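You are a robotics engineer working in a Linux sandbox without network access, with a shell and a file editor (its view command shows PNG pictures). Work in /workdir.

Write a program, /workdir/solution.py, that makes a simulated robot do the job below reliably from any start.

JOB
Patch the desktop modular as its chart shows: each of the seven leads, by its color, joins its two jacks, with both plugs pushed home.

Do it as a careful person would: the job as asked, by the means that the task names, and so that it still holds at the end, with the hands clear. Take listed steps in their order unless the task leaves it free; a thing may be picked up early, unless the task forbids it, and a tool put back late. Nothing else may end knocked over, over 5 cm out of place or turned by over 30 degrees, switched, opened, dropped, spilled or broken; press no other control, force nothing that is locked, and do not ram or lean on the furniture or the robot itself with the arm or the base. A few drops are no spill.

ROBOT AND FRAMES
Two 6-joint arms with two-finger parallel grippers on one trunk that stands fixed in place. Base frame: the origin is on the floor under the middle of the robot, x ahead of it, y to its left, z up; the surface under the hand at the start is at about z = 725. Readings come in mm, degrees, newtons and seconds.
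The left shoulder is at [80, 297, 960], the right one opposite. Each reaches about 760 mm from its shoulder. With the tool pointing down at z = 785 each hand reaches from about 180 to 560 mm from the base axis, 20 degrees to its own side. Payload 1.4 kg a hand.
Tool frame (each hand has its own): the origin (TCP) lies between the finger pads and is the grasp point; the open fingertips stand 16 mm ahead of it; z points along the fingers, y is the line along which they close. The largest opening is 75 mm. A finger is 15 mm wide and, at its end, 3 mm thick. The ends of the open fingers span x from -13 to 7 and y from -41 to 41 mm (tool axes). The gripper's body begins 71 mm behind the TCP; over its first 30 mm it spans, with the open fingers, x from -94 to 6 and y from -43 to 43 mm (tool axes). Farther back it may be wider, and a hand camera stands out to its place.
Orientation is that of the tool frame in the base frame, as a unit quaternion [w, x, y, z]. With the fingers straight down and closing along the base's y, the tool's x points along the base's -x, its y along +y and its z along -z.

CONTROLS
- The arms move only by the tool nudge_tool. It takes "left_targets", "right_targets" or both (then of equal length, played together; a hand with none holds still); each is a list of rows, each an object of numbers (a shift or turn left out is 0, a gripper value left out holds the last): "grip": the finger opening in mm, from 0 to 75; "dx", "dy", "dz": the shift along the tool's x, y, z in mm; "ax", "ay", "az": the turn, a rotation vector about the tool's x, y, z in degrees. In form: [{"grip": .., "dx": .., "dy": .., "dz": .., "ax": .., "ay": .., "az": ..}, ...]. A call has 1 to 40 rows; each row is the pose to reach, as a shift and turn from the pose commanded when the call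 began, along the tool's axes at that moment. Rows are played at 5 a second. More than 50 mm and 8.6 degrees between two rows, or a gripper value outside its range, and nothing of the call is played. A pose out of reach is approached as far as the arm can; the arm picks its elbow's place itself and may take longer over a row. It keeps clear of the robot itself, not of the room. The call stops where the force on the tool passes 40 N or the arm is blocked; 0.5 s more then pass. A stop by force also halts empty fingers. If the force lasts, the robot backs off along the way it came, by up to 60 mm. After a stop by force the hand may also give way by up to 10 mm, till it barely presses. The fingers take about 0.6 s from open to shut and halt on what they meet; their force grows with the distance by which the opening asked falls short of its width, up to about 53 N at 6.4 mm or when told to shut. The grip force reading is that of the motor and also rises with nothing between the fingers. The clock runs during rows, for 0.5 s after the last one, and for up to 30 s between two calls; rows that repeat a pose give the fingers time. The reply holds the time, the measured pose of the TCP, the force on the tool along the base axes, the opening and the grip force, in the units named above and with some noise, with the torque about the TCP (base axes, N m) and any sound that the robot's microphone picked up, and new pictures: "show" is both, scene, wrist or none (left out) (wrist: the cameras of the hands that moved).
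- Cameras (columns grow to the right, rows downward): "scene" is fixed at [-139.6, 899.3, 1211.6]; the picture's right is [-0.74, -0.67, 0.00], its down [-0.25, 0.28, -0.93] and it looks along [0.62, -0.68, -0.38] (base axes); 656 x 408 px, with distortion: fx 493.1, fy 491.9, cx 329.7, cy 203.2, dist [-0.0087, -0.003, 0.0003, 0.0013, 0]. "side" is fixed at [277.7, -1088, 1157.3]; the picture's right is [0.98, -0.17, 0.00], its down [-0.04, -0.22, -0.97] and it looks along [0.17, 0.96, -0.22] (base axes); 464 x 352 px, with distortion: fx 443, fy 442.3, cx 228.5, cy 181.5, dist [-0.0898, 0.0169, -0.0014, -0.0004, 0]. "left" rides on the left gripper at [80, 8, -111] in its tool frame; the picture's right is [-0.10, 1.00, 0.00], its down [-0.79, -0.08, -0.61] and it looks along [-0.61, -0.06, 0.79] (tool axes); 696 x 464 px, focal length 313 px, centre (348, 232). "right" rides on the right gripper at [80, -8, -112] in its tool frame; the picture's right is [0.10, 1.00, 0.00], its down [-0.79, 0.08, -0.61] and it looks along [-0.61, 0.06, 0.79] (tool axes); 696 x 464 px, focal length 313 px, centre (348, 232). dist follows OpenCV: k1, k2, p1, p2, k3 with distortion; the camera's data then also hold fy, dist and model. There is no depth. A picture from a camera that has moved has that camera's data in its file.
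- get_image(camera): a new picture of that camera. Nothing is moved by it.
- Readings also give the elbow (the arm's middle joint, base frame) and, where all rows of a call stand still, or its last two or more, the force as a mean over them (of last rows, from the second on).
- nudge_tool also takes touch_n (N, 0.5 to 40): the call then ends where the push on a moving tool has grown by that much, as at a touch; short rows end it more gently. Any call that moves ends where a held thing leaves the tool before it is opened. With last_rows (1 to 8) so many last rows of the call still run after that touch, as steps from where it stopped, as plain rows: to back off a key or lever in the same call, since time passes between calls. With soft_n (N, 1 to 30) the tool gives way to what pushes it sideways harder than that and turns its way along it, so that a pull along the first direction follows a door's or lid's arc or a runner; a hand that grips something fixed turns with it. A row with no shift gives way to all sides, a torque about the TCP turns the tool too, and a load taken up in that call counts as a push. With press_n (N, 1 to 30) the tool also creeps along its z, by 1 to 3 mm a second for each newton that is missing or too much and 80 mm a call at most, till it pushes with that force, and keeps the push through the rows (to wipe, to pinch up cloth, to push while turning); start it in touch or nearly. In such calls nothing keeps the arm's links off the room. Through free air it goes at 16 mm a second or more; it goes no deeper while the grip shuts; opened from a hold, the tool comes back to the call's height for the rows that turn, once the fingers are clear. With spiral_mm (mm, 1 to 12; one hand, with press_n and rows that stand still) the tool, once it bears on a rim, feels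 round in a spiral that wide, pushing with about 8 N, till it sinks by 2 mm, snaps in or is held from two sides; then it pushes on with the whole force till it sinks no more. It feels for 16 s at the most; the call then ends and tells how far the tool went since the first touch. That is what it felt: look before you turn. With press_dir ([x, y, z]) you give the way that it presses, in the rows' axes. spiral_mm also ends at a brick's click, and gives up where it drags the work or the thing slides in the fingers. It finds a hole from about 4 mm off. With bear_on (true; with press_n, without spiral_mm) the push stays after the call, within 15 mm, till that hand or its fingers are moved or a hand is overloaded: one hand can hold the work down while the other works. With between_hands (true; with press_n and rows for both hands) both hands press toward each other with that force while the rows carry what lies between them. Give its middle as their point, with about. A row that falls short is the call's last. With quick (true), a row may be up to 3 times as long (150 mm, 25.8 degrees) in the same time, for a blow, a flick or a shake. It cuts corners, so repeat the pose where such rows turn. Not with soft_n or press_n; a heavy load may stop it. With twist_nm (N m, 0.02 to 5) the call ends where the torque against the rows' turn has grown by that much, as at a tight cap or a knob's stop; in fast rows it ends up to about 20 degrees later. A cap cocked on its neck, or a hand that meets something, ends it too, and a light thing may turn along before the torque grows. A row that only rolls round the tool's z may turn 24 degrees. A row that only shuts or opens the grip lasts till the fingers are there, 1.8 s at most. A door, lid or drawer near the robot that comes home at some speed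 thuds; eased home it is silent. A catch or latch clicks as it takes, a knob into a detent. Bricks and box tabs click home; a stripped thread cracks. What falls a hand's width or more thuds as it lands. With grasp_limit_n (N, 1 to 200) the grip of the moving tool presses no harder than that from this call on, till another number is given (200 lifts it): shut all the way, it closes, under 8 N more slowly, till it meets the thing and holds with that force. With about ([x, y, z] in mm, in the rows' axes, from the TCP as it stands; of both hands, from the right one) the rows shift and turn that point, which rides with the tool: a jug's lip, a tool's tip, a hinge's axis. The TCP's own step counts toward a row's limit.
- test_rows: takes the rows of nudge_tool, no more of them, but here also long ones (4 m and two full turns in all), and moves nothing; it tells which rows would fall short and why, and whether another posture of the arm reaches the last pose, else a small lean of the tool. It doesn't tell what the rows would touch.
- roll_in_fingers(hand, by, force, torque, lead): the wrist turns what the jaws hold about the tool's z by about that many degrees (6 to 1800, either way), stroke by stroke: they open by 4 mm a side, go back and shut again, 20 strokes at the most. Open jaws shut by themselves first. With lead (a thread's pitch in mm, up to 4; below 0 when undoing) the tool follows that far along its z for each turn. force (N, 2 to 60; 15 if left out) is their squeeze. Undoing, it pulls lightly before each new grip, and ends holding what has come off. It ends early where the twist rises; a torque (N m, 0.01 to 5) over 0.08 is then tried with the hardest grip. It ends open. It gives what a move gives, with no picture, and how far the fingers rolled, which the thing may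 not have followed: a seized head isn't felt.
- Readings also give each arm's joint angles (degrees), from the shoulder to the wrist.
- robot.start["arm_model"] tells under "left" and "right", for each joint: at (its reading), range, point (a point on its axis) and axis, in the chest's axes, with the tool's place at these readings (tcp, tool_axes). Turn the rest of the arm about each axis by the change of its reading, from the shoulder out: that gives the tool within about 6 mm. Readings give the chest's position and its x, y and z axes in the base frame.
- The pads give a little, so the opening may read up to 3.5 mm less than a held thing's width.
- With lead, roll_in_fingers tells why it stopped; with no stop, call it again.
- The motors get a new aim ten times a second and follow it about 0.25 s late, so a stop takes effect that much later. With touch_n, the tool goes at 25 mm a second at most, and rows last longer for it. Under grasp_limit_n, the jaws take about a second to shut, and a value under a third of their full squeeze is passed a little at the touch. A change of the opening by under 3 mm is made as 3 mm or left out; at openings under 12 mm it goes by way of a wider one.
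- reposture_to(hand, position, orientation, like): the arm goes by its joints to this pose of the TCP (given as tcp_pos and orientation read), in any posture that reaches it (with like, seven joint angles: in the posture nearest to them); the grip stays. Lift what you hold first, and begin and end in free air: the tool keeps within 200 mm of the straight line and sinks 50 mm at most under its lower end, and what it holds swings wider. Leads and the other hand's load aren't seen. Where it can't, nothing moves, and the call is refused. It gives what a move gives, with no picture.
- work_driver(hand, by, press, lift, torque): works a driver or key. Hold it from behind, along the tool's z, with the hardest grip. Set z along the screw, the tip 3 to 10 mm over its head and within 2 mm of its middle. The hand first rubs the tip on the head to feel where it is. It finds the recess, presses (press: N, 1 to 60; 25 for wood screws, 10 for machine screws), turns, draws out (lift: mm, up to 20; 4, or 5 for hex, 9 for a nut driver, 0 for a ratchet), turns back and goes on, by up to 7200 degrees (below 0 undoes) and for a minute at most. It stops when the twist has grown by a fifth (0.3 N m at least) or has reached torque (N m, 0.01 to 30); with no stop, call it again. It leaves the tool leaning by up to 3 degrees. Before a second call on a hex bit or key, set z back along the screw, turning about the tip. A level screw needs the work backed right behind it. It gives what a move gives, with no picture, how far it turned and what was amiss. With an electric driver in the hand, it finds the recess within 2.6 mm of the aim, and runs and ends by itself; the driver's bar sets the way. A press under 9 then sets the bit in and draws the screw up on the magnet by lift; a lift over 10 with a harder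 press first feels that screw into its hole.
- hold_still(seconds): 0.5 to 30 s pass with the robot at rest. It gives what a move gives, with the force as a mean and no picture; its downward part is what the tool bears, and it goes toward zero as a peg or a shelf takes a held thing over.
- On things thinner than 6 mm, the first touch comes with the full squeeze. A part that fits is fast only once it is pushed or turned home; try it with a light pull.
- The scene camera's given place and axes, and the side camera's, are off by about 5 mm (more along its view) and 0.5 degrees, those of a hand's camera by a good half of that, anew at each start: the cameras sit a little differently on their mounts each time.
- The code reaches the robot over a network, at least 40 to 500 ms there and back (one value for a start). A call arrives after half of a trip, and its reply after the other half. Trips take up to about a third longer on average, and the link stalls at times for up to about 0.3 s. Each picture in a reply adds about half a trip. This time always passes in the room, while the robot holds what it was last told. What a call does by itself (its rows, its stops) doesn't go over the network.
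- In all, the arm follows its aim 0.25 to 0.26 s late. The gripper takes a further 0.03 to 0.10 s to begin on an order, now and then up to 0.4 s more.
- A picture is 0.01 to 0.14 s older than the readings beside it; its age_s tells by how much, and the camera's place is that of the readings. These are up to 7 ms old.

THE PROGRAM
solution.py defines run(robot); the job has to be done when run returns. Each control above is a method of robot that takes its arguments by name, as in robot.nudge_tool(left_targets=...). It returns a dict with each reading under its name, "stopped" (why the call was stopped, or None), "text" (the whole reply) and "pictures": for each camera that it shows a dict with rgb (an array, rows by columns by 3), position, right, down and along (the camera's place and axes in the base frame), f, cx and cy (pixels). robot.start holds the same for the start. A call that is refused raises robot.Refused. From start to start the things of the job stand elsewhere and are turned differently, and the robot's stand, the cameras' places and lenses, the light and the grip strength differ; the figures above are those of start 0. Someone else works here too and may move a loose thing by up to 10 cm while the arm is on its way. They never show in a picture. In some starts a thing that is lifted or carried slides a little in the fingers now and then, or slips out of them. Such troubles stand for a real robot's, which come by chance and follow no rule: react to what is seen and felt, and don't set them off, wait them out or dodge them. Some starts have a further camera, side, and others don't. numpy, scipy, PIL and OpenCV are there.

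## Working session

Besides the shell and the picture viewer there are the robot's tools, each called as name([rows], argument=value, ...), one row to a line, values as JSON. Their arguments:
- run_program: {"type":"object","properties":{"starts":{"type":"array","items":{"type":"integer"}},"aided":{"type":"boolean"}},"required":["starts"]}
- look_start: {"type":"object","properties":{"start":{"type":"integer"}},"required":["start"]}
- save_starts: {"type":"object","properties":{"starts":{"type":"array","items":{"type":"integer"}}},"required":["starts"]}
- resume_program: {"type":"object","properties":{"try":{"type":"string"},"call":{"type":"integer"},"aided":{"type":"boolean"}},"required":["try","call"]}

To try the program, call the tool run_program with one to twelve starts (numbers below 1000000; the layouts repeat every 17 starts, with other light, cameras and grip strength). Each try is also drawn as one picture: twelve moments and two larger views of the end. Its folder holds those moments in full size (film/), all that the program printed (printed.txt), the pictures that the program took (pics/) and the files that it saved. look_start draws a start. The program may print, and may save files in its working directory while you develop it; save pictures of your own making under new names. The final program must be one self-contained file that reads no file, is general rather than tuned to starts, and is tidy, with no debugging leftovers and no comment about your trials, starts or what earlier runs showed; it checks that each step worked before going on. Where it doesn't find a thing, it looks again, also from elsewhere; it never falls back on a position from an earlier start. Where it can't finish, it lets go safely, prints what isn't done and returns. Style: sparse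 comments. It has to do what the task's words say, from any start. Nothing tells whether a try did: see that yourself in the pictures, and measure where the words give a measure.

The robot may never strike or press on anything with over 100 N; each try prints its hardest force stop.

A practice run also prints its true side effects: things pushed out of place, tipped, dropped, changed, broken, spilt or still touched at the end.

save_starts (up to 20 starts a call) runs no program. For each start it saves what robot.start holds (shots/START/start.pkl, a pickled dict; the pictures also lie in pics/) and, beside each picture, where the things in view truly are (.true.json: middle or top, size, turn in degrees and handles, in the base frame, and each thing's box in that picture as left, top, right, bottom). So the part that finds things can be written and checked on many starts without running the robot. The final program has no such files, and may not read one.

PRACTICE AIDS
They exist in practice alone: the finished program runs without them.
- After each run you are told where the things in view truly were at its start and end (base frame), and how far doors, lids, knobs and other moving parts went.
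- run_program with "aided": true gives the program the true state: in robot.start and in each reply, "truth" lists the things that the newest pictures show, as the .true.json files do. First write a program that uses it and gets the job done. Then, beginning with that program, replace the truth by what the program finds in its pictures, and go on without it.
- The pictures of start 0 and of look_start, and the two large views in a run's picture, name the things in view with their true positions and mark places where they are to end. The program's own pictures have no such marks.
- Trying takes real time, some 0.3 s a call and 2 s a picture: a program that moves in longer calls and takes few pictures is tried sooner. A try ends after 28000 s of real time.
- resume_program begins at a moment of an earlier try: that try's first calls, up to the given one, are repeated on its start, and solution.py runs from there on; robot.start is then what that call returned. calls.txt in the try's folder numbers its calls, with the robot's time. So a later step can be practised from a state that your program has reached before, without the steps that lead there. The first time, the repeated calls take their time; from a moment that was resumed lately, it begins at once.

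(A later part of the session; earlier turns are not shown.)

```bash
cd /workdir && cat src/10_panel.py src/12_colour.py src/14_chart.py dbg.py e12.py; cat t24.py t29.py heldset.py
```

```text
# Panel frame: x into the case, y to the left, z up. Jacks 0-8 are the upper row from the left, 9-17 the lower.
PITCH = 48.0
JACKS = np.array([[0, (4 - column) * PITCH + 9 * row, 21 * row] for row in (1, -1) for column in range(9)])
PANEL_Z = 780.0
FACE_HALF = np.array([216.0, 56.0])


def dark_spots(view):
    """Centres and diameters of compact dark spots on a lighter ground."""
    gray = cv2.GaussianBlur(view.gray, (0, 0), 0.7)
    ratio = gray / (cv2.morphologyEx(gray, cv2.MORPH_CLOSE, np.ones((31, 31), np.uint8)) + 1)
    labels, _ = ndimage.label(ndimage.binary_fill_holes(ratio < 0.6))
    spots = []
    for index, box in enumerate(ndimage.find_objects(labels), 1):
        box = tuple(slice(max(s.start - 2, 0), s.stop + 2) for s in box)
        blob = labels[box] == index
        if not 25 <= blob.sum() <= 1200:
            continue
        axes = np.linalg.eigvalsh(np.cov(np.nonzero(blob), bias=True))
        if axes[0] < 0.2 * axes[1] or blob.sum() < 0.95 * 4 * np.pi * np.sqrt(axes.prod()):
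            continue
        weight = np.clip((0.85 - ratio[box]) / 0.5, 0, 1) * ndimage.binary_dilation(blob)
        weight[ndimage.binary_erosion(blob)] = 1
        row, column = ndimage.center_of_mass(weight)
        spots.append((column + box[1].start, row + box[0].start, 2 * np.sqrt(blob.sum() / np.pi)))
    return np.array(spots).reshape(-1, 3)


def find_jack_grid(view):
    """Camera pose in the panel's frame from the pattern of empty jacks, and the jacks that were seen."""
    spots = dark_spots(view)
    rays = view.rays(spots[:, :2])
    ahead = rays[:, 0] > 0.3
    spots, flat = spots[ahead], rays[ahead] / rays[ahead, :1]
    best = (None, np.zeros(len(JACKS), bool))
    for a in range(len(spots)):
        for b in range(len(spots)):
            step = flat[a] - flat[b]
            spacing = np.linalg.norm(spots[a, :2] - spots[b, :2]) / spots[[a, b], 2].mean()
            if abs(step[2]) >= 0.35 * step[1] or not 2.4 < spacing < 5:
                continue
            for first in (11, 12, 13, 14):
                guess = Pose(view.pose.R, JACKS[first] - flat[a] * PITCH / step[1])
                pose, points, pixels = guess, JACKS[first:first + 2], spots[[a, b], :2]
                for reach in (60, 110, 170, 500, 500):
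                    pose, _ = fit_camera(view, guess, points, pixels, (100.0, 6 * DEG))
                    gaps = np.linalg.norm(view.project(JACKS, pose)[:, None] - spots[:, :2], axis=2)
                    near = np.linalg.norm(JACKS - JACKS[first] + Y * PITCH / 2, axis=1) < reach
                    seen = near & (gaps.min(1) < (5 if reach < 500 else 2.5))
                    points, pixels = JACKS[seen], spots[gaps.argmin(1)[seen], :2]
                    if seen.sum() < 3:
                        break
                else:
                    if seen.sum() > best[1].sum():
                        best = (fit_camera(view, guess, points, pixels, (100.0, 6 * DEG), 0.3)[0], seen)
                    if seen.sum() >= 17:
                        return best
                if seen.sum() < 3:
                    break
    return best


class PanelPrint:
    """The panel's jacks and lettering as first seen, for finding the panel again behind plugs and cords."""

    SCALE = 1.5
    HALF = np.array([17, 11])

    def __init__(self, view, pose):
        self.patches = []
        face = self.flatten(view, pose, 0)
        centres = [jack[1:] + [0, rise] for jack in JACKS for rise in (0, 16)]
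        centres += [np.array([y, 48.0]) for y in np.arange(-4, 4.5, 0.5) * PITCH]
        for centre in centres:
            at = np.round((centre + FACE_HALF + 8) * self.SCALE).astype(int)
            patch = self.window(face, at, 0)
            if patch.std() > 0.05 and np.percentile(patch, 70) > 0.85:
                self.patches.append((at, patch.copy()))

    def flatten(self, view, pose, margin):
        half = FACE_HALF + 8 + margin / self.SCALE
        ys, zs = (np.arange(2 * h * self.SCALE + 1) / self.SCALE - h for h in half)
        grid = np.stack(np.broadcast_arrays(0.0, ys[None], zs[:, None]), -1)
        face = cv2.GaussianBlur(sample(view.gray, view.project(grid, pose), cv2.BORDER_CONSTANT), (0, 0), 0.9)
        return (face + 8) / (cv2.morphologyEx(face, cv2.MORPH_CLOSE, np.ones((29, 29), np.uint8)) + 8)

    def window(self, face, at, margin):
        low, high = at - self.HALF, at + self.HALF + 1 + 2 * margin
        return face[low[1]:high[1], low[0]:high[0]]

    def scores(self, view, pose, margin):
        face = self.flatten(view, pose, margin)
        face += np.random.default_rng(0).normal(0, 0.01, face.shape).astype(np.float32)
        return [cv2.matchTemplate(self.window(face, at, margin), patch, cv2.TM_CCOEFF_NORMED)
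                for at, patch in self.patches]

    def matches(self, view, pose, scores, least):
        points, found = [], []
        for (at, _), score in zip(self.patches, scores):
            row, column = np.unravel_index(score.argmax(), score.shape)
            if score[row, column] < least or not 0 < min(row, column) <= max(row, column) < len(score) - 1:
                continue
            fine = [(a - c) / (2 * (a - 2 * b + c) - 1e-6)
                    for a, b, c in (score[row, column - 1:column + 2], score[row - 1:row + 2, column])]
            points.append(np.r_[0, at / self.SCALE - FACE_HALF - 8])
            found.append(points[-1] + np.r_[0, (np.array([column, row]) + fine - len(score) // 2) / self.SCALE])
        return np.array(points).reshape(-1, 3), view.project(np.array(found).reshape(-1, 3), pose)

    def locate(self, view, guess, search=25.0):
        """Camera pose in the panel's frame and the number of letterings that confirm it, or None."""
        margin, slack = int(search * self.SCALE), 10
        scores = self.scores(view, guess, margin)
        spread = np.ones((slack + 1, slack + 1), np.uint8)
        votes = sum(cv2.dilate(np.maximum(s - 0.65, 0) ** 2, spread) for s in scores)
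        row, column = np.unravel_index(cv2.GaussianBlur(votes, (0, 0), 3).argmax(), votes.shape)
        guess = guess.shifted(-np.array([0, column - margin, row - margin]) / self.SCALE)
        pose = guess
        for margin, least, tolerance in ((slack + 4, 0.72, 1.5), (5, 0.78, 0.6), (3, 0.8, 0.3)):
            points, pixels = self.matches(view, pose, self.scores(view, pose, margin), least)
            if len(points) < 5:
                return None
            pose, miss = fit_camera(view, guess, points, pixels, (20.0, 2 * DEG), tolerance)
        good = miss < 0.8
        lettering = good & (np.linalg.norm(points[:, None] - JACKS, axis=2).min(1) > 5)
        return (pose, lettering.sum()) if good.sum() >= 6 and lettering.sum() > 0.3 * good.sum() else None
PANEL_TINT = np.array([1.13, 1.0, 0.81])
# Hue (degrees) and its tolerance, least saturation.
COLOURS = {"red": (1, 11, 0.55), "orange": (25, 10, 0.66), "yellow": (48, 10, 0.66), "green": (128, 32, 0.33),
           "blue": (220, 20, 0.42), "purple": (285, 35, 0.33), "white": None}


def ramp(value, zero, one):
    return np.clip((value - zero) / (one - zero), 0, 1)


def hsv(rgb):
    return np.moveaxis(cv2.cvtColor(np.float32(rgb).reshape(1, -1, 3), cv2.COLOR_RGB2HSV).reshape(rgb.shape), -1, 0)


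def likeness(rgb, colour, light):
    """How well each pixel passes for a lead of that colour, 0 to 1. White must be as bright as light."""
    hue, saturation, value = hsv(rgb)
    if COLOURS[colour] is None:
        return ramp(saturation, 0.30, 0.20) * ramp(value, 0.75 * light, light)
    middle, tolerance, least = COLOURS[colour]
    # Where red is overexposed, the warm colours look yellower and paler.
    glare = ramp(rgb[..., 0], 235, 248)
    drift = glare * (7 if colour in ("orange", "yellow") else 0)
    off = np.abs((hue - middle - drift + 180) % 360 - 180) - drift
    return ramp(off, tolerance + 3, tolerance - 3) * ramp(saturation + 0.08 * glare, least - 0.07, least + 0.07) * ramp(value, 25, 50)


def tint_of(rgb, colour):
    """How much more of a lead's colour each pixel has than the panel would. White counts as bluish."""
    pure = cv2.cvtColor(np.float32([[[(COLOURS[colour] or (215,))[0], 1, 1]]]), cv2.COLOR_HSV2RGB)[0, 0]
    way = unit(pure - pure.mean())
    return rgb @ np.float32(way - PANEL_TINT @ way / PANEL_TINT.sum())


def hue_doubts(hue):
    """How far the hue is from that of each colour, in tolerances."""
    return {name: np.abs(wrap((hue - shade[0]) * DEG)) / ((shade[1] + 16) * DEG) for name, shade in COLOURS.items() if shade}


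def white_balance(view, camera):
    """Gains that give the panel, seen from that camera pose, its usual tint. Red is left as it is."""
    points = np.array([[0, y, z] for y in np.arange(-200, 201, 8) for z in (-40, -8, 0, 8)])
    pixels = view.project(points, camera)
    colours = sample(view.rgb, pixels[view.sees(pixels)])
    tint = np.median(colours[colours.sum(1) >= np.median(colours.sum(1))], axis=0)
    return PANEL_TINT / PANEL_TINT[0] * tint[0] / tint
def dark_quadrilaterals(view):
    """Corners of wide dark fields on a light ground: top left, top right, bottom right, bottom left."""
    pale = cv2.medianBlur(np.clip(view.rgb.min(axis=2), 0, 255).astype(np.uint8), 5)
    for level in np.arange(0.75, 0.3, -0.05) * np.percentile(pale, 97):
        dark = cv2.morphologyEx((pale < level).astype(np.uint8), cv2.MORPH_OPEN, np.ones((3, 3), np.uint8))
        for contour in cv2.findContours(dark, cv2.RETR_LIST, cv2.CHAIN_APPROX_NONE)[0]:
            hull = cv2.convexHull(contour)
            if not 5000 < cv2.contourArea(hull) < 60000:
                continue
            corners = cv2.approxPolyDP(hull, 0.02 * cv2.arcLength(hull, True), True)[:, 0]
            if len(corners) == 4:
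                rays = view.rays(corners)
                order = np.argsort(-np.arctan2(rays[:, 1], rays[:, 0])).reshape(2, 2)
                (top_left, low_left), (top_right, low_right) = (pair[np.argsort(-rays[pair, 2])] for pair in order)
                yield corners[[top_left, top_right, low_right, low_left]].astype(np.float32)


def chart_dots(view, corners):
    """Hue, saturation and value at each jack of the drawing, relative to the chart's white."""
    size, border = np.array([432, 120]), 12
    warp = cv2.getPerspectiveTransform(corners, np.float32([(0, 0), (1, 0), (1, 1), (0, 1)] * size + border))
    drawing = cv2.warpPerspective(view.rgb, warp, tuple((size + 2 * border).tolist()))
    drawing /= np.percentile(drawing[4 - border:], 70, axis=(0, 1)) + 1
    radius = np.hypot(*np.mgrid[-12:13, -12:13])
    ring, ground = (radius > 4) & (radius < 7.5), (radius > 9.5) & (radius < 12)
    roundness = cv2.filter2D(drawing.max(axis=2), -1, ring / ring.sum() - ground / ground.sum())
    dots = []
    for column, row in (border + size * [0.5, 0.595] - JACKS[:, 1:] * [1.01, 1.3]).astype(int):
        down, right = np.divmod(roundness[row - 5:row + 6, column - 7:column + 8].argmax(), 15)
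        dots.append(drawing[row + down - 6:row + down - 3, column + right - 8:column + right - 5].mean(axis=(0, 1)))
    return hsv(np.array(dots))


def read_chart(view):
    """The two jacks of each colour in the chart's drawing of the panel, or None."""
    names = 2 * list(COLOURS) + ["free"] * (len(JACKS) - 2 * len(COLOURS))
    for corners in dark_quadrilaterals(view):
        hue, saturation, value = chart_dots(view, corners)
        tinted = ramp(saturation, 0.25, 0.45) * ramp(value, 0.25, 0.4)
        doubt = {name: 1 - tinted + off ** 2 for name, off in hue_doubts(hue).items()}
        doubt.update(white=tinted + ramp(value, 0.9, 0.55), free=tinted + ramp(value, 0.55, 0.9))
        doubt = np.array([doubt[name] for name in names])
        slots, jacks = linear_sum_assignment(doubt)
        if doubt[slots, jacks].max() < 0.8:
            return {name: sorted(int(jack) for slot, jack in zip(slots, jacks) if names[slot] == name) for name in COLOURS}
    return None
import pickle,time,traceback
np.set_printoptions(precision=2,suppress=True,linewidth=220)
_LOG=open('log.txt','a')
def log(*a):
    print(*a,file=_LOG,flush=True)
VIEWS=[]
_look=Arm.look
def look(self):
    v=_look(self); v.n=len(VIEWS)
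    VIEWS.append(dict(rgb=np.round(v.rgb/self.gains).astype(np.uint8),gains=self.gains,side=self.side,q=v.q,read=(v.read.R,v.read.t),pose=(v.pose.R,v.pose.t),tool=(self.pose.R,self.pose.t),width=self.width,f=v.f))
    pickle.dump(VIEWS[-1],open('view%03d.pkl'%v.n,'wb')); VIEWS[-1]=None
    return v
Arm.look=look
import os
START=int(os.getcwd().split('start')[-1].split('_')[0]) if 'start' in os.getcwd() else -1
_note=Arm.note
def note(self,reply):
    _note(self,reply)
    extra=[l for l in reply.get('text','').split('\n') if l and not l.startswith(('left','right','chest','clock','stops so','truth'))]
    if extra and reply.get('clock',0)>0: log('   !!',reply.get('clock'),self.side,self.reading.t,self.force,extra)
Arm.note=note
def Q(q): return ' '.join(f'{k[0]}{x:.1f}' for k,x in q.items())
_play=Arm.play
_J=open('joints.txt','a')
def play(self,aims,grip=None,**k):
    import sys
    q0,a0=self.q,(self.q*np.nan if self.aim is None else self.aim)
    r=_play(self,aims,grip,**k)
    print(sys._getframe(1).f_code.co_name,self.side,len(VIEWS),*np.round(np.r_[q0,a0,aims[-1],self.q]/DEG,3),file=_J,flush=True)
    return r
Arm.play=play
def run(robot):
    J=Patcher(robot)
    try:
        try: J.work()
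        except Trouble as t: log('GAVE UP',t)
        J.park(J.active)
        print(len(J.seated),len(J.home),dict(J.setbacks))
    except Exception: log(traceback.format_exc()); print('crash')
# overlay of the logged held fit and of the jack: t24.py cols run:n,n
from heldset import *
ims=[]
for spec in sys.argv[2:]:
  run,ns=spec.split(':'); run=run.replace('_','_start')
  for n in map(int,ns.split(',')):
    l=[l for l in open(f'runs/{run}/log.txt') if l.startswith(f'  held {n} ')][0]; w=vec(l); way=unit(w[3]-w[2]); p=Plug(w[2]+20*way,way)
    v=toolview(run,n)
    c=np.round(v.project(np.array([-14,0,19.]))).astype(int); off=c-[30,45]; k=6
    im=cv2.resize((np.clip(v.rgb[off[1]:off[1]+80,off[0]:off[0]+60,::-1]/255,0,1)**.65*255).astype(np.uint8),None,fx=k,fy=k,interpolation=cv2.INTER_CUBIC)
    draw(im,v,p,(0,255,255),k,off); cv2.putText(im,f'{spec.split(":")[0]}:{n}',(4,14),0,.5,(0,255,0)); ims.append(im)
cols=int(sys.argv[1])
while len(ims)%cols: ims.append(ims[0]*0)
cv2.imwrite('v/a.png',np.vstack([np.hstack(ims[i:i+cols]) for i in range(0,len(ims),cols)]))
from heldset import *
import lib; lib.log=lambda *a:None
D=pickle.load(open('heldS.pkl','rb')); rows=[]; t=time.time()
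for d in D[::2]:
    h=Plug(*d['pred']); P=[fit_held(toolview(d['run'],d['views'][j]),d['colour'],h) for j in (0,1,d['k'])]
    rows.append([(p.at(29.7)-h.at(29.7))@np.cross(p.way,Y) for p in P]+[(p.point-d['mouth'])@np.cross(p.way,Y) for p in P]+[(P[0].point-h.point)@h.way])
r=np.array(rows); print(np.median(r,0),np.percentile(abs(r[:,0]-r[:,1]),[50,80,95]),np.percentile(abs(r[:,5]),[50,80,95]),(time.time()-t)/r.size*7/3)
# all held views with the pick prediction
from lib import *
import re
def vec(l): return [np.array(x.split(),float) for x in re.findall(r'\[([-0-9. e+]+)\]',l)]
def carries(pattern):
    out=[]
    for f in sorted(glob.glob(f'/workdir/runs/{pattern}/log.txt')):
        run=f.split('/')[-2]; cur=None; colour=None
        for l in open(f):
            w=l.split()
            if l.startswith('PATCH'): colour=w[2]; jack=w[3]
            if l.startswith('  closed'): cur=None
            if l.startswith('  held'):
                v=vec(l)
                if cur is None:
                    way=unit(v[1]-v[0]); cur=dict(run=run,colour=colour,jack=jack,pred=Plug(v[0]+20*way,way),views=[],old=[],kind=[]); out.append(cur)
                way=unit(v[3]-v[2]); cur['views'].append(int(w[1])); cur['old'].append(Plug(v[2]+20*way,way)); cur['kind'].append('-')
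            if cur and cur['kind'] and w and w[0] in('NEAR','CAUGHT','RIM'): cur['kind'][-1]=w[0][0]
    return out
def toolview(run,n):
    v=loadview(run,n); return v.from_pose(Pose(*v.d['tool']).inv()@v.pose)
if __name__=='__main__':
    c=carries('01[345]_*'); print(len(c),sum(len(x['views']) for x in c))
```

```bash
cd /workdir && cat e15.py; echo ------; cat e16.py; echo -----; cat sm.py; ls runs | tail -30
```

```text
def aim_of(arm,goal,way,point,force):
    q = arm.joints_for(goal)[0]
    onward = arm.joints_for(goal.shifted(3 * way), q)[0] - q
    wrench = np.r_[force, np.cross(point - goal.t, force)]
    spring = arm.chain.forward(q + arm.offset)[1].T @ wrench / arm.STIFFNESS
    spring *= min(1, arm.MOST_LAG / (np.abs(spring).max() + 1e-9))
    return q + arm.PLAY * np.clip(onward / (0.1 * DEG), -1, 1) + spring
NAME=['cur']
_push_in=Patcher.push_in
def push_in(self,arm,panel,jack,held,most,enough=np.inf):
    if most<20: return _push_in(self,arm,panel,jack,held,most,enough)
    name=NAME[0]; most=17.5; top=0
    ahead, mouth, snaps, force, stuck = panel.R[:, 0], panel(JACKS[jack]), arm.snaps, 5.0, False
    first=self.tip(arm, panel, jack, held)[0]
    for _ in range(30):
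        depth = self.tip(arm, panel, jack, held)[0]
        goal = self.aimed(panel, jack, held, depth + (3 - 0.15 * force if name not in('nokin','nokinup') or not stuck else 0))
        sw=SWAY*([1,2,1] if name=='pitch' else 1)
        up=dict(up15=[.15]*5,up35=[.35]*5,nokinup=[.15]*5,alt=[.5,.25,.0,.25,.1]).get(name,[-.05]*5)
        rows=list(zip(sw,up)) if stuck else [(sw[-1],up[-1])]
        aims=[]
        for s,u in rows: aims+=[aim_of(arm,swayed(goal,mouth,panel.R@(s-Y*.08*force)),ahead,mouth,force*(ahead+u*Z))]*2
        went=arm.play(aims)
        log('   home', force, stuck, self.tip(arm, panel, jack, held), arm.force, panel.R.T @ goal.error_to(arm.pose)[3:] / DEG)
        top=max(top,np.linalg.norm(arm.force))
        reached = self.tip(arm, panel, jack, held)[0]
        if not went or arm.snaps>snaps: break
        stuck = reached < depth + 1.2
        force += 2.5 * stuck
        if force > most: break
    arm.relax()
    log('TRIAL',name,jack,arm.snaps>snaps,force,went,round(top),round(first,1))
    for force in (5,7,9,11,13,15,17,19):
        d=self.tip(arm,panel,jack,held)[0]
        if d<17.5-.15*force+1: break
        for _ in range(3):
            g=self.aimed(panel,jack,held,d-1.5)
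            arm.push([swayed(g,mouth,panel.R@s) for s in SWAY[[0,1,4]]*[1,.3,.3]],-ahead,mouth,-force*ahead)
            e=self.tip(arm,panel,jack,held)[0]
            log('   pull',force,self.tip(arm,panel,jack,held),arm.force)
            if e>d-1.2 or e<18: break
            d=e
    arm.relax()
Patcher.push_in=push_in
def run(robot):
    J=Patcher(robot); rng=np.random.default_rng(START)
    try:
        J.find_panel()
        J.calibrate(J.left, [(170, 170, 900, -25, 35), (100, 190, 860, 0, 25, 15), (90, 60, 850, 10, 45),(90, -120, 850, 0, 30, -15), (170, -150, 900, 20, 35)])
        J.look_for(['orange'],[J.panel([-115,170,0])])
        arm=J.left
        for jack in [(11,0),(9,2),(13,1)][START%3]:
            plug=min(J.find_plugs('orange'),key=lambda p:abs(p.yaw))
            J.insert(arm,'orange',J.pick(arm,'orange',plug,Grip(GRIP_TILT)),jack)
            J.loose['orange']=[p for p in J.loose['orange'] if p.distance(plug)>20]
            J.seated[jack]='orange'; J.release(arm,jack)
            for name in [*rng.permutation(['cur','up15','up35','nokin','nokinup','alt','pitch']),*rng.permutation(['cur','up15','up35','nokin','nokinup','alt','pitch'])]:
                NAME[0]=name
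                gap,panel=J.inspect(arm,jack)
                J.push_home(arm,panel,jack,12 if gap is None else gap,0)
    except Exception: log(traceback.format_exc()); print('crash')
------
def aim_of(arm,goal,way,point,force):
    q = arm.joints_for(goal)[0]
    onward = arm.joints_for(goal.shifted(3 * way), q)[0] - q
    wrench = np.r_[force, np.cross(point - goal.t, force)]
    spring = arm.chain.forward(q + arm.offset)[1].T @ wrench / arm.STIFFNESS
    spring *= min(1, arm.MOST_LAG / (np.abs(spring).max() + 1e-9))
    return q + arm.PLAY * np.clip(onward / (0.1 * DEG), -1, 1) + spring
NAME=['cur']
_push_in=Patcher.push_in
def push_in(self,arm,panel,jack,held,most,enough=np.inf):
    if most<20: return _push_in(self,arm,panel,jack,held,most,enough)
    rng=np.random.default_rng(len(VIEWS)+START); ahead, mouth, snaps = panel.R[:, 0], panel(JACKS[jack]), arm.snaps
    tip=lambda:self.tip(arm, panel, jack, held)
    first=tip()[0]
    def go(sway,force,rows=2):
        goal=swayed(self.aimed(panel, jack, held, tip()[0] + 1.5),mouth,panel.R@sway)
        went=arm.push([goal]*rows,ahead,mouth,force*(ahead-.05*Z))
        log('   home',sway,force,tip(),arm.force,panel.R.T @ self.aimed(panel,jack,held,0).error_to(arm.pose)[3:] / DEG)
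        return went
    for f in (5,5,8,8): go(np.zeros(3),f,1)
    freed='none'
    if tip()[0]>23: freed='free'
    else:
        for amp in (2,4,6,8):
            for k in rng.permutation(4):
                sway=np.array([(0,1,0),(0,-1,0),(0,0,1),(0,0,-1)][k])*amp*[1,1,.75]
                d=tip()[0]; went=go(sway,8); a=tip()[0]
                if went and a<24: went=go(np.zeros(3),8)
                if tip()[0]>23.5: freed=['p+','p-','y+','y-'][k]+str(amp)+('' if a>23.5 else 'back'); break
                if not went: freed='stop'; break
            if freed!='none': break
    arm.relax()
    log('TRIAL',freed,jack,round(first,1),round(tip()[0],1))
    for force in (5,5,6,7,9,11,13,15,17,19):
        d=self.tip(arm,panel,jack,held)[0]
        if d<17.5-.15*force+1: break
        for _ in range(3):
            g=self.aimed(panel,jack,held,d-1.5)
            arm.push([swayed(g,mouth,panel.R@s) for s in SWAY[[0,1,4]]*[1,.3,.3]],-ahead,mouth,-force*ahead)
            e=self.tip(arm,panel,jack,held)[0]
            log('   pull',force,self.tip(arm,panel,jack,held),arm.force)
            if e>d-1.2 or e<21: break
            d=e
    arm.relax()
Patcher.push_in=push_in
def run(robot):
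    J=Patcher(robot); rng=np.random.default_rng(START)
    try:
        J.find_panel()
        J.calibrate(J.left, [(170, 170, 900, -25, 35), (100, 190, 860, 0, 25, 15), (90, 60, 850, 10, 45),(90, -120, 850, 0, 30, -15), (170, -150, 900, 20, 35)])
        J.look_for(['orange'],[J.panel([-115,170,0])])
        arm=J.left
        for jack in [(11,0),(9,2),(13,1),(12,4)][START%4]:
            plug=min(J.find_plugs('orange'),key=lambda p:abs(p.yaw))
            J.insert(arm,'orange',J.pick(arm,'orange',plug,Grip(GRIP_TILT)),jack)
            J.loose['orange']=[p for p in J.loose['orange'] if p.distance(plug)>20]
            J.seated[jack]='orange'; J.release(arm,jack)
            for name in range(7):
                NAME[0]=name
                gap,panel=J.inspect(arm,jack)
                J.push_home(arm,panel,jack,12 if gap is None else gap,0)
    except Exception: log(traceback.format_exc()); print('crash')
-----
import sys,re,glob
# compact per-plug summary of a run's logs; -a shows the uneventful plugs too
ALL='-a' in sys.argv
def vec(s): return [float(x) for x in s.split()]
def out(line):
    plain=re.fullmatch(r'.*: h\d+ w12\.\d( x)? in p c[\d.]+ g1?\d\.\d R S\d+ g-?[01]\.\d',line)
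    if line and (ALL or not plain): print(line[:700])
    return bool(plain)
for f in sorted(glob.glob(f'/workdir/runs/{sys.argv[1]}*/log.txt')):
    print('==',f.split('/')[-2]); line=''; rev=False; n=0
    L=open(f).read().split('\n')
    for i,l in enumerate(L):
        w=l.split()
        if not w: continue
        if l.startswith('PATCH'):
            n+=out(line)
            m=re.search(r'\[ *(\S+) +(\S+) +(\S+?) *\] (\S+) \[(.*)\] roll (\S+)',l)
            line=f'{w[1]} {w[2]} j{w[3]} {w[4][0]} ({float(m[1]):.0f},{float(m[2]):.0f},{float(m[3]):.0f} {m[4]}°)'+(f' r{m[6]}' if m[6]!='0' else '')+':'
        elif l.startswith(' hover'): line+=f' h{w[1]}'
        elif l.startswith('  closed'): line+=f' w{w[1]}'
        elif l.startswith('  search'): line+=' srch'
        elif l.startswith('  ENTER'): line+=' in' if w[1]=='True' else ' x'
        elif l.startswith('  CAUGHT'): line+=' c%.0f'%vec(re.findall(r'\[(.*?)\]',l)[1])[0]
        elif l.startswith('  HOME'): line+=' S'+w[3][:-2] if w[1]=='True' else ' p'
        elif l.startswith('  regrasp'): line+=' R' if 9<float(w[1])<16 else f' R!{w[1]}'
        elif l.startswith(' GAP'):
            j=i
            while j<len(L) and L[j].startswith((' GAP','  local','   short')): j+=1
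            if j<len(L) and L[j].startswith('REVIEW') and sum(x.startswith('  local') for x in L[i:j])<4: continue
            g=-float(re.search(r'\[ *(\S+)',l)[1]); q={x[0]:float(x[1:]) for x in w[-7:-1]}
            line+=f' g{g:.1f}' if q['b']>.5 and q['f']+q['r']+q['c']>1.6 else f' g?{w[1]}'
        elif l.startswith('  local') and w[1]=='False': line+=' NOPANEL'
        elif l.startswith(' place'): line+=' RELAY'
        elif l.startswith('   short'): line+=' short%.0f'%float(w[2])
        elif l.startswith('TROUBLE') or l.startswith('GAVE'): line+=' !! '+l.strip()[8:70]
        elif l.startswith('   !!') and 'stopped' in l: line+=' STOP('+('force' if 'force on' in l else 'blocked' if 'blocked' in l else 'left' if 'left the tool' in l else l[l.index('stopped'):][:90])+')'
        elif l.startswith('   !!') and 'snap' not in l: line+=' '+l[l.rindex('['):].strip()
        elif l.startswith('REVIEW'):
            n+=out(line); d=eval(l[7:]); line='REVIEW '+str({k:v for k,v in d.items() if not v or max(v)>1.5})+f' of {len(d)}'
        elif l.startswith(('Trace','  File')) or 'Error' in l: print(l.strip()[:150])
    n+=out(line); print(n,'plain')
014_start101
014_start102
014_start103
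014_start104
014_start105
014_start106
015_start101
015_start108
015_start111
015_start112
015_start114
015_start115
015_start116
015_start117
016_start101
016_start102
016_start106
016_start108
016_start112
016_start117
017_start101
017_start111
017_start112
017_start114
017_start115
017_start116
018_start101
018_start112
018_start114
018_start115
```

```bash
cd /workdir && grep -h -A14 -m3 "regrasp" runs/018_start*/log.txt | cut -c1-150 | head -120
```

```text
  regrasp 12.5 [ 1.32 -2.85  0.79] [-1.2 -0.4  2.4]
   home [0. 0. 0.] 5 [18.94  0.02  0.55] [-12.3   0.    6.2] [ 0.18  0.15 -0.01]
   home [0. 0. 0.] 5 [19.31  0.13  0.45] [-14.2   1.    7.4] [0.23 0.27 0.14]
   home [0. 0. 0.] 8 [19.92  0.12  1.54] [-14.9   1.5   6.8] [0.12 0.26 0.1 ]
   home [0. 0. 0.] 8 [20.02  0.13  1.54] [-16.1   0.8   6.5] [0.12 0.26 0.1 ]
   home [ 0. -2.  0.] 8 [20.97  0.15  0.97] [-12.7  -1.4   9.6] [ 0.08 -0.01 -0.04]
   home [0. 0. 0.] 8 [20.84  0.14  1.33] [-17.4   1.    8.3] [0.02 0.14 0.05]
   home [ 0.   0.  -1.5] 8 [20.94  0.04  1.24] [-17.6  -0.1   8.6] [ 0.11  0.14 -0.16]
   home [0. 0. 0.] 8 [20.94  0.21  1.23] [-17.9   1.4   8.8] [ 0.17  0.15 -0.01]
   home [0. 2. 0.] 8 [24.93 -0.07  1.32] [-13.4   1.3   5.1] [ 0.17  1.29 -0.01]
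TRIAL p+2 9 16.6 24.1
   pull 5 [16.8  -2.03 -0.5 ] [2.1 0.8 1.2]
  local True [-1.44 -0.08 -2.14]
 GAP 14 orange 9 [-13.54   0.02  -0.1 ] b1.0 c1.0 p0.5 f1.0 r0.8 t0.9 False
  regrasp 12.5 [ 1.5  -1.28  1.55] [0.9 0.6 2.2]
   home [0. 0. 0.] 5 [18.37  1.47  0.65] [-14.5   2.9   7.5] [0.3  0.26 0.2 ]
   home [0. 0. 0.] 5 [18.76  1.4   0.56] [-15.1   2.2   8.5] [0.29 0.36 0.2 ]
   home [0. 0. 0.] 8 [19.78  1.38  1.04] [-18.8   2.8   9.7] [0.35 0.37 0.35]
   home [0. 0. 0.] 8 [20.06  1.41  1.09] [-18.8   2.3   9.1] [0.35 0.42 0.35]
   home [0.  0.  1.5] 8 [19.96  0.47  1.  ] [-17.5   2.2   9.4] [0.21 0.41 0.41]
   home [0. 0. 0.] 8 [19.93  1.72  1.19] [-17.3   1.    9. ] [0.19 0.41 0.41]
   home [ 0.   0.  -1.5] 8 [20.4   1.96  1.11] [-17.6  -0.1   9.2] [0.21 0.4  0.04]
   home [0. 0. 0.] 8 [20.41  1.87  1.01] [-17.6   1.8   9.2] [0.22 0.4  0.05]
   home [0. 2. 0.] 8 [24.17  2.04  1.09] [-13.    1.6   4.3] [0.27 1.54 0.2 ]
TRIAL p+2 9 16.2 23.1
   pull 5 [15.96  0.11 -0.3 ] [3.6 1.2 0.6]
  local True [-1.28 -0.12 -2.21]
 GAP 15 orange 9 [-13.17  -0.16  -0.05] b1.0 c0.9 p0.7 f1.0 r0.8 t1.0 False
  regrasp 12.5 [ 0.45 -2.35  0.67] [-1.2  0.5  0.3]
   home [0. 0. 0.] 5 [17.22  0.6  -0.32] [-10.7   1.2   3.2] [0.38 0.23 0.11]
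   home [0. 0. 0.] 5 [17.32  0.61 -0.32] [-11.7   0.7   4.9] [0.38 0.23 0.11]
   home [0. 0. 0.] 8 [18.32  0.7   0.47] [-12.8   2.5   4.3] [0.38 0.23 0.11]
   home [0. 0. 0.] 8 [18.41  0.81  0.47] [-13.1   1.7   4.2] [0.38 0.23 0.11]
   home [0.  0.  1.5] 8 [18.57 -0.87  0.18] [-13.7   2.4   4.7] [0.15 0.33 0.38]
   home [0. 0. 0.] 8 [18.79  0.79 -0.06] [-15.2   1.    6.9] [0.13 0.38 0.37]
   home [0. 2. 0.] 8 [22.75  0.8   0.15] [-12.2   0.5   3.5] [0.12 1.51 0.38]
   home [0. 0. 0.] 8 [22.97  0.83 -0.16] [-12.3   0.8   6.2] [0.13 1.41 0.38]
   home [ 0.   0.  -1.5] 8 [23.36  0.67 -0.34] [-13.5  -0.9   7.6] [ 0.24  1.39 -0.19]
   home [0. 0. 0.] 8 [23.45  0.78 -0.44] [-12.8   1.5   6.7] [ 0.2   1.39 -0.09]
   home [ 0. -2.  0.] 8 [27.18  0.91 -0.16] [-8.1 -0.5  6.9] [0.17 0.11 0.02]
TRIAL p-2 9 16.5 26.3
   pull 5 [22.53 -0.97 -0.47] [8.3 0.4 0.3]
   pull 5 [21.4  -1.23 -0.44] [10.  -0.4 -0.3]
--
  regrasp 12.3 [-0.91 -0.26 -0.68] [-3.8 -0.1  3.5]
   home [0. 0. 0.] 5 [17.78  0.16 -0.39] [-8.  -0.3  3.5] [-0.1  -0.    0.15]
   home [0. 0. 0.] 5 [18.08  0.17 -0.38] [-10.7   1.3   4. ] [-0.1  -0.    0.15]
   home [0. 0. 0.] 8 [19.58  0.23  0.03] [-13.6   0.5   5. ] [-0.1  -0.    0.15]
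   home [0. 0. 0.] 8 [19.89  0.34 -0.11] [-15.3   1.4   6.2] [-0.1   0.11  0.15]
   home [ 0. -2.  0.] 8 [20.56  0.25  0.24] [-14.9  -0.6  11.6] [-0.16 -0.15  0.25]
   home [0. 0. 0.] 8 [20.79  0.26 -0.46] [-17.1  -0.3   9.8] [-0.16 -0.    0.26]
   home [ 0.   0.  -1.5] 8 [20.79 -0.24 -0.48] [-16.5  -0.1   9. ] [-0.03  0.   -0.2 ]
   home [0. 0. 0.] 8 [20.89  0.12 -0.62] [-19.3   1.4  10.3] [ 0.07  0.11 -0.15]
   home [0. 2. 0.] 8 [21.51  0.01 -2.01] [-18.    1.1   9.2] [ 0.07  1.86 -0.16]
   home [0. 0. 0.] 8 [21.39  0.05 -1.47] [-14.4   0.1  10.4] [ 0.16  1.75 -0.11]
   home [0.  0.  1.5] 8 [21.25 -1.62 -1.4 ] [-13.5   2.3   9.6] [ 0.23  1.71 -0.06]
   home [0. 0. 0.] 8 [21.3  -0.08 -1.56] [-14.2  -0.4  10.1] [ 0.11  1.75 -0.01]
   home [ 0.  0. -3.] 8 [21.42 -0.57 -1.71] [-13.5  -0.7  10.4] [-0.71  1.82 -1.01]
   home [0. 0. 0.] 8 [21.14 -1.37 -1.45] [-13.4   0.5   9.2] [-0.59  1.7  -0.8 ]
--
  regrasp 12.5 [-0.82  0.24  0.23] [-3.7 -0.4  2.5]
   home [0. 0. 0.] 5 [17.52  0.14  0.26] [-10.3   0.4   5.1] [-0.16  0.04  0.1 ]
   home [0. 0. 0.] 5 [17.83  0.26  0.12] [-11.2   0.8   5.8] [-0.15  0.15  0.1 ]
   home [0. 0. 0.] 8 [18.81  0.28  0.13] [-12.8   0.3   4.7] [-0.21 -0.    0.2 ]
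   home [0. 0. 0.] 8 [19.24  0.4  -0.07] [-14.9   1.    5.4] [-0.21  0.14  0.2 ]
   home [ 0.   0.  -1.5] 8 [19.52  0.05 -0.11] [-16.   -1.    5.9] [ 0.05  0.16 -0.71]
   home [0. 0. 0.] 8 [19.53  0.26 -0.15] [-15.9   0.6   8. ] [ 0.06  0.27 -0.71]
   home [0.  0.  1.5] 8 [19.71 -1.23 -0.  ] [-15.    1.6   5.1] [-0.33  0.25  0.15]
   home [0. 0. 0.] 8 [19.85  0.42 -0.1 ] [-15.2   0.6   5.5] [-0.21  0.25  0.2 ]
   home [ 0. -2.  0.] 8 [20.03  0.69  0.24] [-13.4   0.1  10.1] [-0.35  0.14  0.25]
   home [0. 0. 0.] 8 [20.15  0.52 -0.4 ] [-15.7   0.6   6.6] [-0.26  0.25  0.3 ]
   home [0. 2. 0.] 8 [20.53  0.42 -1.43] [-17.2   0.9   7.5] [-0.2   1.48  0.19]
   home [0. 0. 0.] 8 [20.32  0.61 -1.13] [-14.5   0.8   8.3] [-0.25  1.48  0.29]
   home [ 0.  0. -3.] 8 [20.49  0.18 -1.04] [-13.3  -0.4   8.2] [-0.37  1.51 -1.5 ]
   home [0. 0. 0.] 8 [20.25 -0.79 -1.1 ] [-13.    1.6   9.4] [-0.43  1.5  -0.99]
--
  regrasp 12.5 [4.21 0.5  2.22] [ 4.1 -1.6 -0.1]
   home [0. 0. 0.] 5 [16.42  0.78  0.01] [-9.4  0.   4.3] [-0.12 -0.    0.1 ]
   home [0. 0. 0.] 5 [16.52  0.78  0.01] [-10.5   0.7   4.2] [-0.12  0.    0.1 ]
   home [0. 0. 0.] 8 [17.73  1.17 -0.13] [-14.1   0.8   6.2] [-0.07  0.11  0.25]
   home [0. 0. 0.] 8 [18.05  1.08 -0.27] [-14.9   0.5   6.8] [-0.07  0.21  0.25]
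   home [0.  0.  1.5] 8 [18.21 -0.56 -0.17] [-16.    1.6   7. ] [-0.14  0.21  0.1 ]
   home [0. 0. 0.] 8 [18.45  0.98  0.03] [-14.4  -0.2   5.8] [-0.08  0.21  0.25]
   home [ 0.   0.  -1.5] 8 [18.69  0.52 -0.21] [-15.9  -1.2   6.9] [ 0.01  0.37 -0.36]
   home [0. 0. 0.] 8 [18.69  0.51 -0.21] [-16.7   0.5   7.5] [-0.05  0.37 -0.26]
   home [0. 2. 0.] 8 [19.12  0.86 -1.85] [-16.3   1.9   8.2] [ 0.06  1.82 -0.22]
   home [0. 0. 0.] 8 [19.13  0.23 -1.55] [-12.6   0.5   8.5] [ 0.11  1.82 -0.32]
   home [ 0. -2.  0.] 8 [19.36  0.53 -1.31] [-13.7   0.5  11.2] [-0.04  0.73 -0.26]
   home [0. 0. 0.] 8 [19.46  0.86 -1.81] [-16.2   0.8   8.4] [-0.04  0.73 -0.26]
   home [ 0.  0. -3.] 8 [19.26  0.39 -1.9 ] [-16.8  -0.3   9.3] [-0.65  0.75 -1.4 ]
   home [0. 0. 0.] 8 [19.3  -0.64 -1.86] [-15.5   2.2   8.8] [-0.35  0.74 -1.09]
--
  regrasp 12.5 [-2.5  -0.08 -1.47] [-5.1  0.8  4.4]
   home [0. 0. 0.] 5 [16.58  1.2   0.14] [-11.2   2.1   6.4] [-0.    0.09  0.14]
   home [0. 0. 0.] 5 [16.68  1.4  -0.06] [-13.3   1.8   7.3] [-0.    0.1   0.14]
   home [0. 0. 0.] 8 [17.36  1.54  0.58] [-14.5   1.9   6.8] [ 0.19  0.15 -0.02]
   home [0. 0. 0.] 8 [17.47  1.7   0.5 ] [-15.3   2.3   7.1] [0.3  0.14 0.03]
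   home [ 0. -2.  0.] 8 [17.43  1.63  0.35] [-13.5   1.2  10.3] [ 0.51 -0.13  0.11]
   home [0. 0. 0.] 8 [17.61  1.82  0.56] [-15.9   1.8   8.6] [ 0.51 -0.02  0.12]
   home [ 0.   0.  -1.5] 8 [17.77  1.84  0.41] [-17.3   0.8   9.4] [ 0.78  0.1  -0.51]
   home [0. 0. 0.] 8 [17.66  1.75  0.32] [-16.6   1.9  10.1] [ 0.78  0.1  -0.51]
   home [0. 2. 0.] 8 [18.15  1.92 -0.46] [-17.2   1.2   9.7] [ 1.57  1.76 -0.4 ]
   home [0. 0. 0.] 8 [18.09  1.89 -0.61] [-13.9  -0.9  12. ] [ 1.67  1.6  -0.36]
   home [0.  0.  1.5] 8 [17.9   1.74 -0.71] [-12.9   2.    9.9] [ 1.28  1.6  -0.03]
   home [0. 0. 0.] 8 [18.12  1.9  -0.62] [-12.8   0.1   9.5] [ 1.43  1.49 -0.09]
   home [ 0.  0. -3.] 8 [18.44  1.44 -0.96] [-16.1  -1.7  13.3] [ 1.52  1.65 -1.17]
   home [0. 0. 0.] 8 [18.28  1.44 -0.86] [-14.5   1.2  12.9] [ 1.47  1.54 -1.07]
--
  regrasp 12.7 [-0.16 -0.24  0.57] [-3.2  1.1  2.1]
   home [0. 0. 0.] 5 [21.1   0.58  0.77] [-9.4  2.3  4.9] [ 0.21 -0.1  -0.06]
   home [0. 0. 0.] 5 [21.2   0.68  0.67] [-12.1   0.7   6. ] [ 0.21 -0.1  -0.06]
   home [0. 0. 0.] 8 [22.59  1.33  1.2 ] [-12.7   3.6   4.8] [ 0.37 -0.    0.14]
   home [0. 0. 0.] 8 [22.78  1.42  1.09] [-13.4   0.3   4.6] [0.42 0.   0.03]
   home [ 0.   0.  -1.5] 8 [23.71  1.17  0.97] [-14.6   0.4   6.7] [ 0.73  0.18 -0.69]
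   home [0. 0. 0.] 8 [23.82  1.17  0.88] [-13.9   2.2   6.1] [ 0.69  0.18 -0.59]
TRIAL y-2 13 19.9 22.5
   pull 5 [14.98 -2.61 -0.01] [ 3.2 -0.2 -0.2]
  local True [ 0.56  1.57 -0.97]
 GAP 16 orange 13 [-14.04   0.01  -0.14] b1.0 c0.9 p0.5 f1.0 r0.9 t0.9 False
  regrasp 12.2 [-1.8   0.27 -0.71] [-5.   1.3  4. ]
```

```bash
cd /workdir && grep -n -E "hover|closed|above|down|fit|held|ENTER|GAP|regrasp|TRIAL|cand|!!" runs/018_start115/log.txt | cut -c1-200 | sed -n '20,110p'; grep -h "HOME True" runs/015_*/log.txt | awk '{print $4}' | sort -n | uniq -c
```

```text
21:  held 10 12.2 pred [-1.09  0.   12.33] [-42.01   0.    41.06] seen [-1.51  0.   13.73] [-42.85   0.    41.85]
28:  fit [-1.   0.9 -0.7] 20.0
29:  held 11 12.2 pred [-1.09  0.   12.33] [-42.01   0.    41.06] seen [-1.4   0.   13.53] [-42.8    0.    41.56]
38:  ENTER True [ 7.86 -1.95 -1.65]
48:  fit [-6.1  0.2  0.2] 19.0
49:  held 12 12.6 pred [-1.09  0.   12.33] [-42.01   0.    41.06] seen [-1.13  0.   12.72] [-44.88   0.    36.93]
54:  fit [-6.1  0.3  0.2] 19.1
55:  held 13 12.6 pred [-1.09  0.   12.33] [-42.01   0.    41.06] seen [-1.19  0.   12.78] [-44.92   0.    37.03]
59: GAP 14 orange 12 [-15.29   0.66  -0.22] b1.0 c1.0 p0.4 f1.0 r0.7 t0.2 False
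60:  regrasp 12.6 [-0.49  0.66 -0.45] [-4.4  0.1  3.4]
83:TRIAL p-6back 12 14.4 24.0
87: GAP 15 orange 12 [-16.89  -0.17  -0.13] b1.0 c0.8 p0.4 f1.0 r0.9 t0.2 False
88:  regrasp 12.6 [-0.46  1.71 -0.65] [-0.4 -0.5 -0.2]
110:TRIAL p+6 12 12.8 24.5
114: GAP 16 orange 12 [-18.41  -0.25  -0.09] b1.0 c0.8 p0.4 f1.0 r0.9 t0.1 False
115:  regrasp 12.2 [ 2.5  -0.26  1.23] [ 5.2 -2.2 -0.6]
150:TRIAL p-8back 12 11.3 26.7
160: GAP 17 orange 12 [-16.33   1.71  -0.05] b0.0 c0.5 p0.6 f0.0 r0.1 t0.0 False
162: GAP 18 orange 12 [-11.48   0.11  -0.09] b0.1 c0.0 p0.6 f0.0 r0.3 t0.8 False
164: GAP 19 orange 12 [-25.26   0.95  -0.19] b0.7 c0.0 p0.4 f0.0 r0.6 t0.6 False
166: GAP 20 orange 12 [-22.13   2.65   0.16] b0.3 c0.0 p0.6 f0.0 r0.4 t0.8 False
167:  regrasp 0.0 [-1.52 -0.47 -1.15] [-6.8  0.2  4.5]
169: GAP 21 orange 12 [-24.33   2.46  -0.27] b0.4 c0.0 p0.6 f0.0 r0.4 t0.8 False
171: GAP 22 orange 12 [-12.14  -0.45   0.08] b0.0 c0.0 p0.4 f0.0 r0.3 t0.9 False
173: GAP 23 orange 12 [-25.31  -0.14  -0.63] b0.8 c0.0 p0.4 f0.0 r0.6 t0.7 False
175: GAP 24 orange 12 [-12.03   1.94  -0.2 ] b0.1 c0.0 p0.4 f0.0 r0.6 t0.3 False
176:  regrasp 0.0 [-1.31  0.11 -1.62] [-5.6  0.6  2.9]
178: GAP 25 orange 12 [-24.74   0.91  -0.28] b0.5 c0.0 p0.4 f0.0 r0.6 t0.7 False
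180: GAP 26 orange 12 [-10.16   1.6   -0.64] b0.0 c0.5 p0.8 f0.0 r0.1 t0.8 False
182: GAP 27 orange 12 [-23.93  -1.52  -0.75] b0.6 c0.0 p0.5 f0.0 r0.6 t0.7 False
184: GAP 28 orange 12 [-24.16   0.7   -0.37] b0.3 c0.0 p0.8 f0.0 r0.6 t0.7 False
185:  regrasp 0.0 [-0.58  0.29 -0.45] [-6.4  0.5  4.9]
187: GAP 29 orange 12 [-24.75   1.13  -0.25] b0.4 c0.0 p0.6 f0.0 r0.5 t0.8 False
189: GAP 30 orange 12 [-10.63   1.88  -0.82] b0.0 c0.5 p0.6 f0.0 r0.1 t0.9 False
191: GAP 31 orange 12 [-24.51  -1.28  -0.78] b0.7 c0.0 p0.6 f0.0 r0.6 t0.8 False
193: GAP 32 orange 12 [-24.07   1.    -0.35] b0.3 c0.0 p0.8 f0.0 r0.5 t0.8 False
194:  regrasp 0.0 [-0.11 -0.22  0.21] [-6.1  1.4  4.5]
195:   cand 33 orange [-24.41  39.56 -36.54] -10 b1.0 c0.9 p0.6 f1.0 r0.9 t0.3 1.0 True
196:   cand 33 orange [-53.09  46.56 -37.13] 171 b1.0 c0.0 p0.6 f0.0 r0.9 t0.6 -1.0 True
197:   cand 33 orange [-68.29 188.29 -33.19] 60 b1.0 c1.0 p0.6 f1.0 r0.7 t0.4 1.0 True
198:   cand 33 orange [-85.9  163.2  -34.39] -118 b1.0 c0.0 p0.6 f0.3 r0.6 t0.2 -1.0 True
199:   cand 34 orange [-21.86  39.08 -35.7 ] -3 b1.0 c0.5 p0.6 f0.7 r0.4 t0.2 1.0 True
200:   cand 34 orange [-51.26  43.09 -36.87] 177 b1.0 c0.2 p0.5 f0.0 r0.8 t0.3 -1.0 True
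201:   cand 34 orange [-22.15  39.16 -35.49] -3 b1.0 c0.5 p0.6 f0.7 r0.5 t0.2 1.0 True
202:   cand 34 orange [-52.38  43.76 -37.08] 176 b1.0 c0.0 p0.2 f0.0 r0.8 t0.4 -1.0 True
203: hover 34 orange [-22.15  39.16 -35.49] yaw -2.7 pitch 2.8 moved [ 2.29 -0.18  1.05] ease 2.6959403318591804
204:  above [-0.5   0.82 -6.65] [-2.3  1.   2.1]
205:  down [ 2.19 -0.15  0.81] [-0.1 -0.1  1.6]
206:  closed 12.6 [ 2.02 -1.45  0.9 ] [-0.6  1.2  3.6]
207:  fit [-7.4 -1.1 -1.1] 11.5
208:  held 35 12.6 pred [-2.87  0.   12.56] [-43.91  -0.    41.11] seen [-1.03  0.   13.37] [-45.43   0.    36.36]
215:  fit [-4.9 -1.1 -1. ] 13.2
216:  held 36 12.6 pred [-2.87  0.   12.56] [-43.91  -0.    41.11] seen [-1.2  0.  13.1] [-44.52   0.    38.07]
226:  ENTER False [ 4.6  -2.5  -8.11]
232:  fit [-6.5 -1.8 -1.3] 13.9
233:  held 37 12.6 pred [-2.87  0.   12.56] [-43.91  -0.    41.11] seen [-0.41  0.   13.03] [-44.41   0.    36.78]
242:  ENTER False [ 4.3  -2.35 -7.16]
248:  fit [-6.  -1.3 -1. ] 13.8
249:  held 38 12.6 pred [-2.87  0.   12.56] [-43.91  -0.    41.11] seen [-0.93  0.   13.04] [-44.75   0.    37.14]
258:  ENTER False [ 3.28 -2.44 -8.15]
264:  fit [-7.  -1.5 -1. ] 13.1
265:  held 39 12.6 pred [-2.87  0.   12.56] [-43.91  -0.    41.11] seen [-0.79  0.   13.03] [-45.    0.   36.4]
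274:  ENTER False [ 1.71 -3.43 -6.76]
280:  fit [-6.4 -1.2 -1.2] 13.3
281:  held 40 12.6 pred [-2.87  0.   12.56] [-43.91  -0.    41.11] seen [-0.98  0.   13.3 ] [-44.94   0.    37.12]
290:  ENTER False [ 4.82 -0.09 -7.3 ]
296:  fit [-5.6 -1.5 -1.3] 13.6
297:  held 41 12.6 pred [-2.87  0.   12.56] [-43.91  -0.    41.11] seen [-0.71  0.   13.13] [-44.34   0.    37.57]
308:  ENTER False [ 4.22 -2.24 -5.4 ]
314:  fit [-7.1 -1.6 -1.4] 13.4
315:  held 42 12.6 pred [-2.87  0.   12.56] [-43.91  -0.    41.11] seen [-0.51  0.   13.25] [-44.76   0.    36.53]
324:  ENTER False [ 2.81 -2.05 -8.54]
      2 7.5
     37 10.0
     39 12.5
     11 15.0
      8 17.5
      6 20.0
      2 22.5
      5 25.0
```

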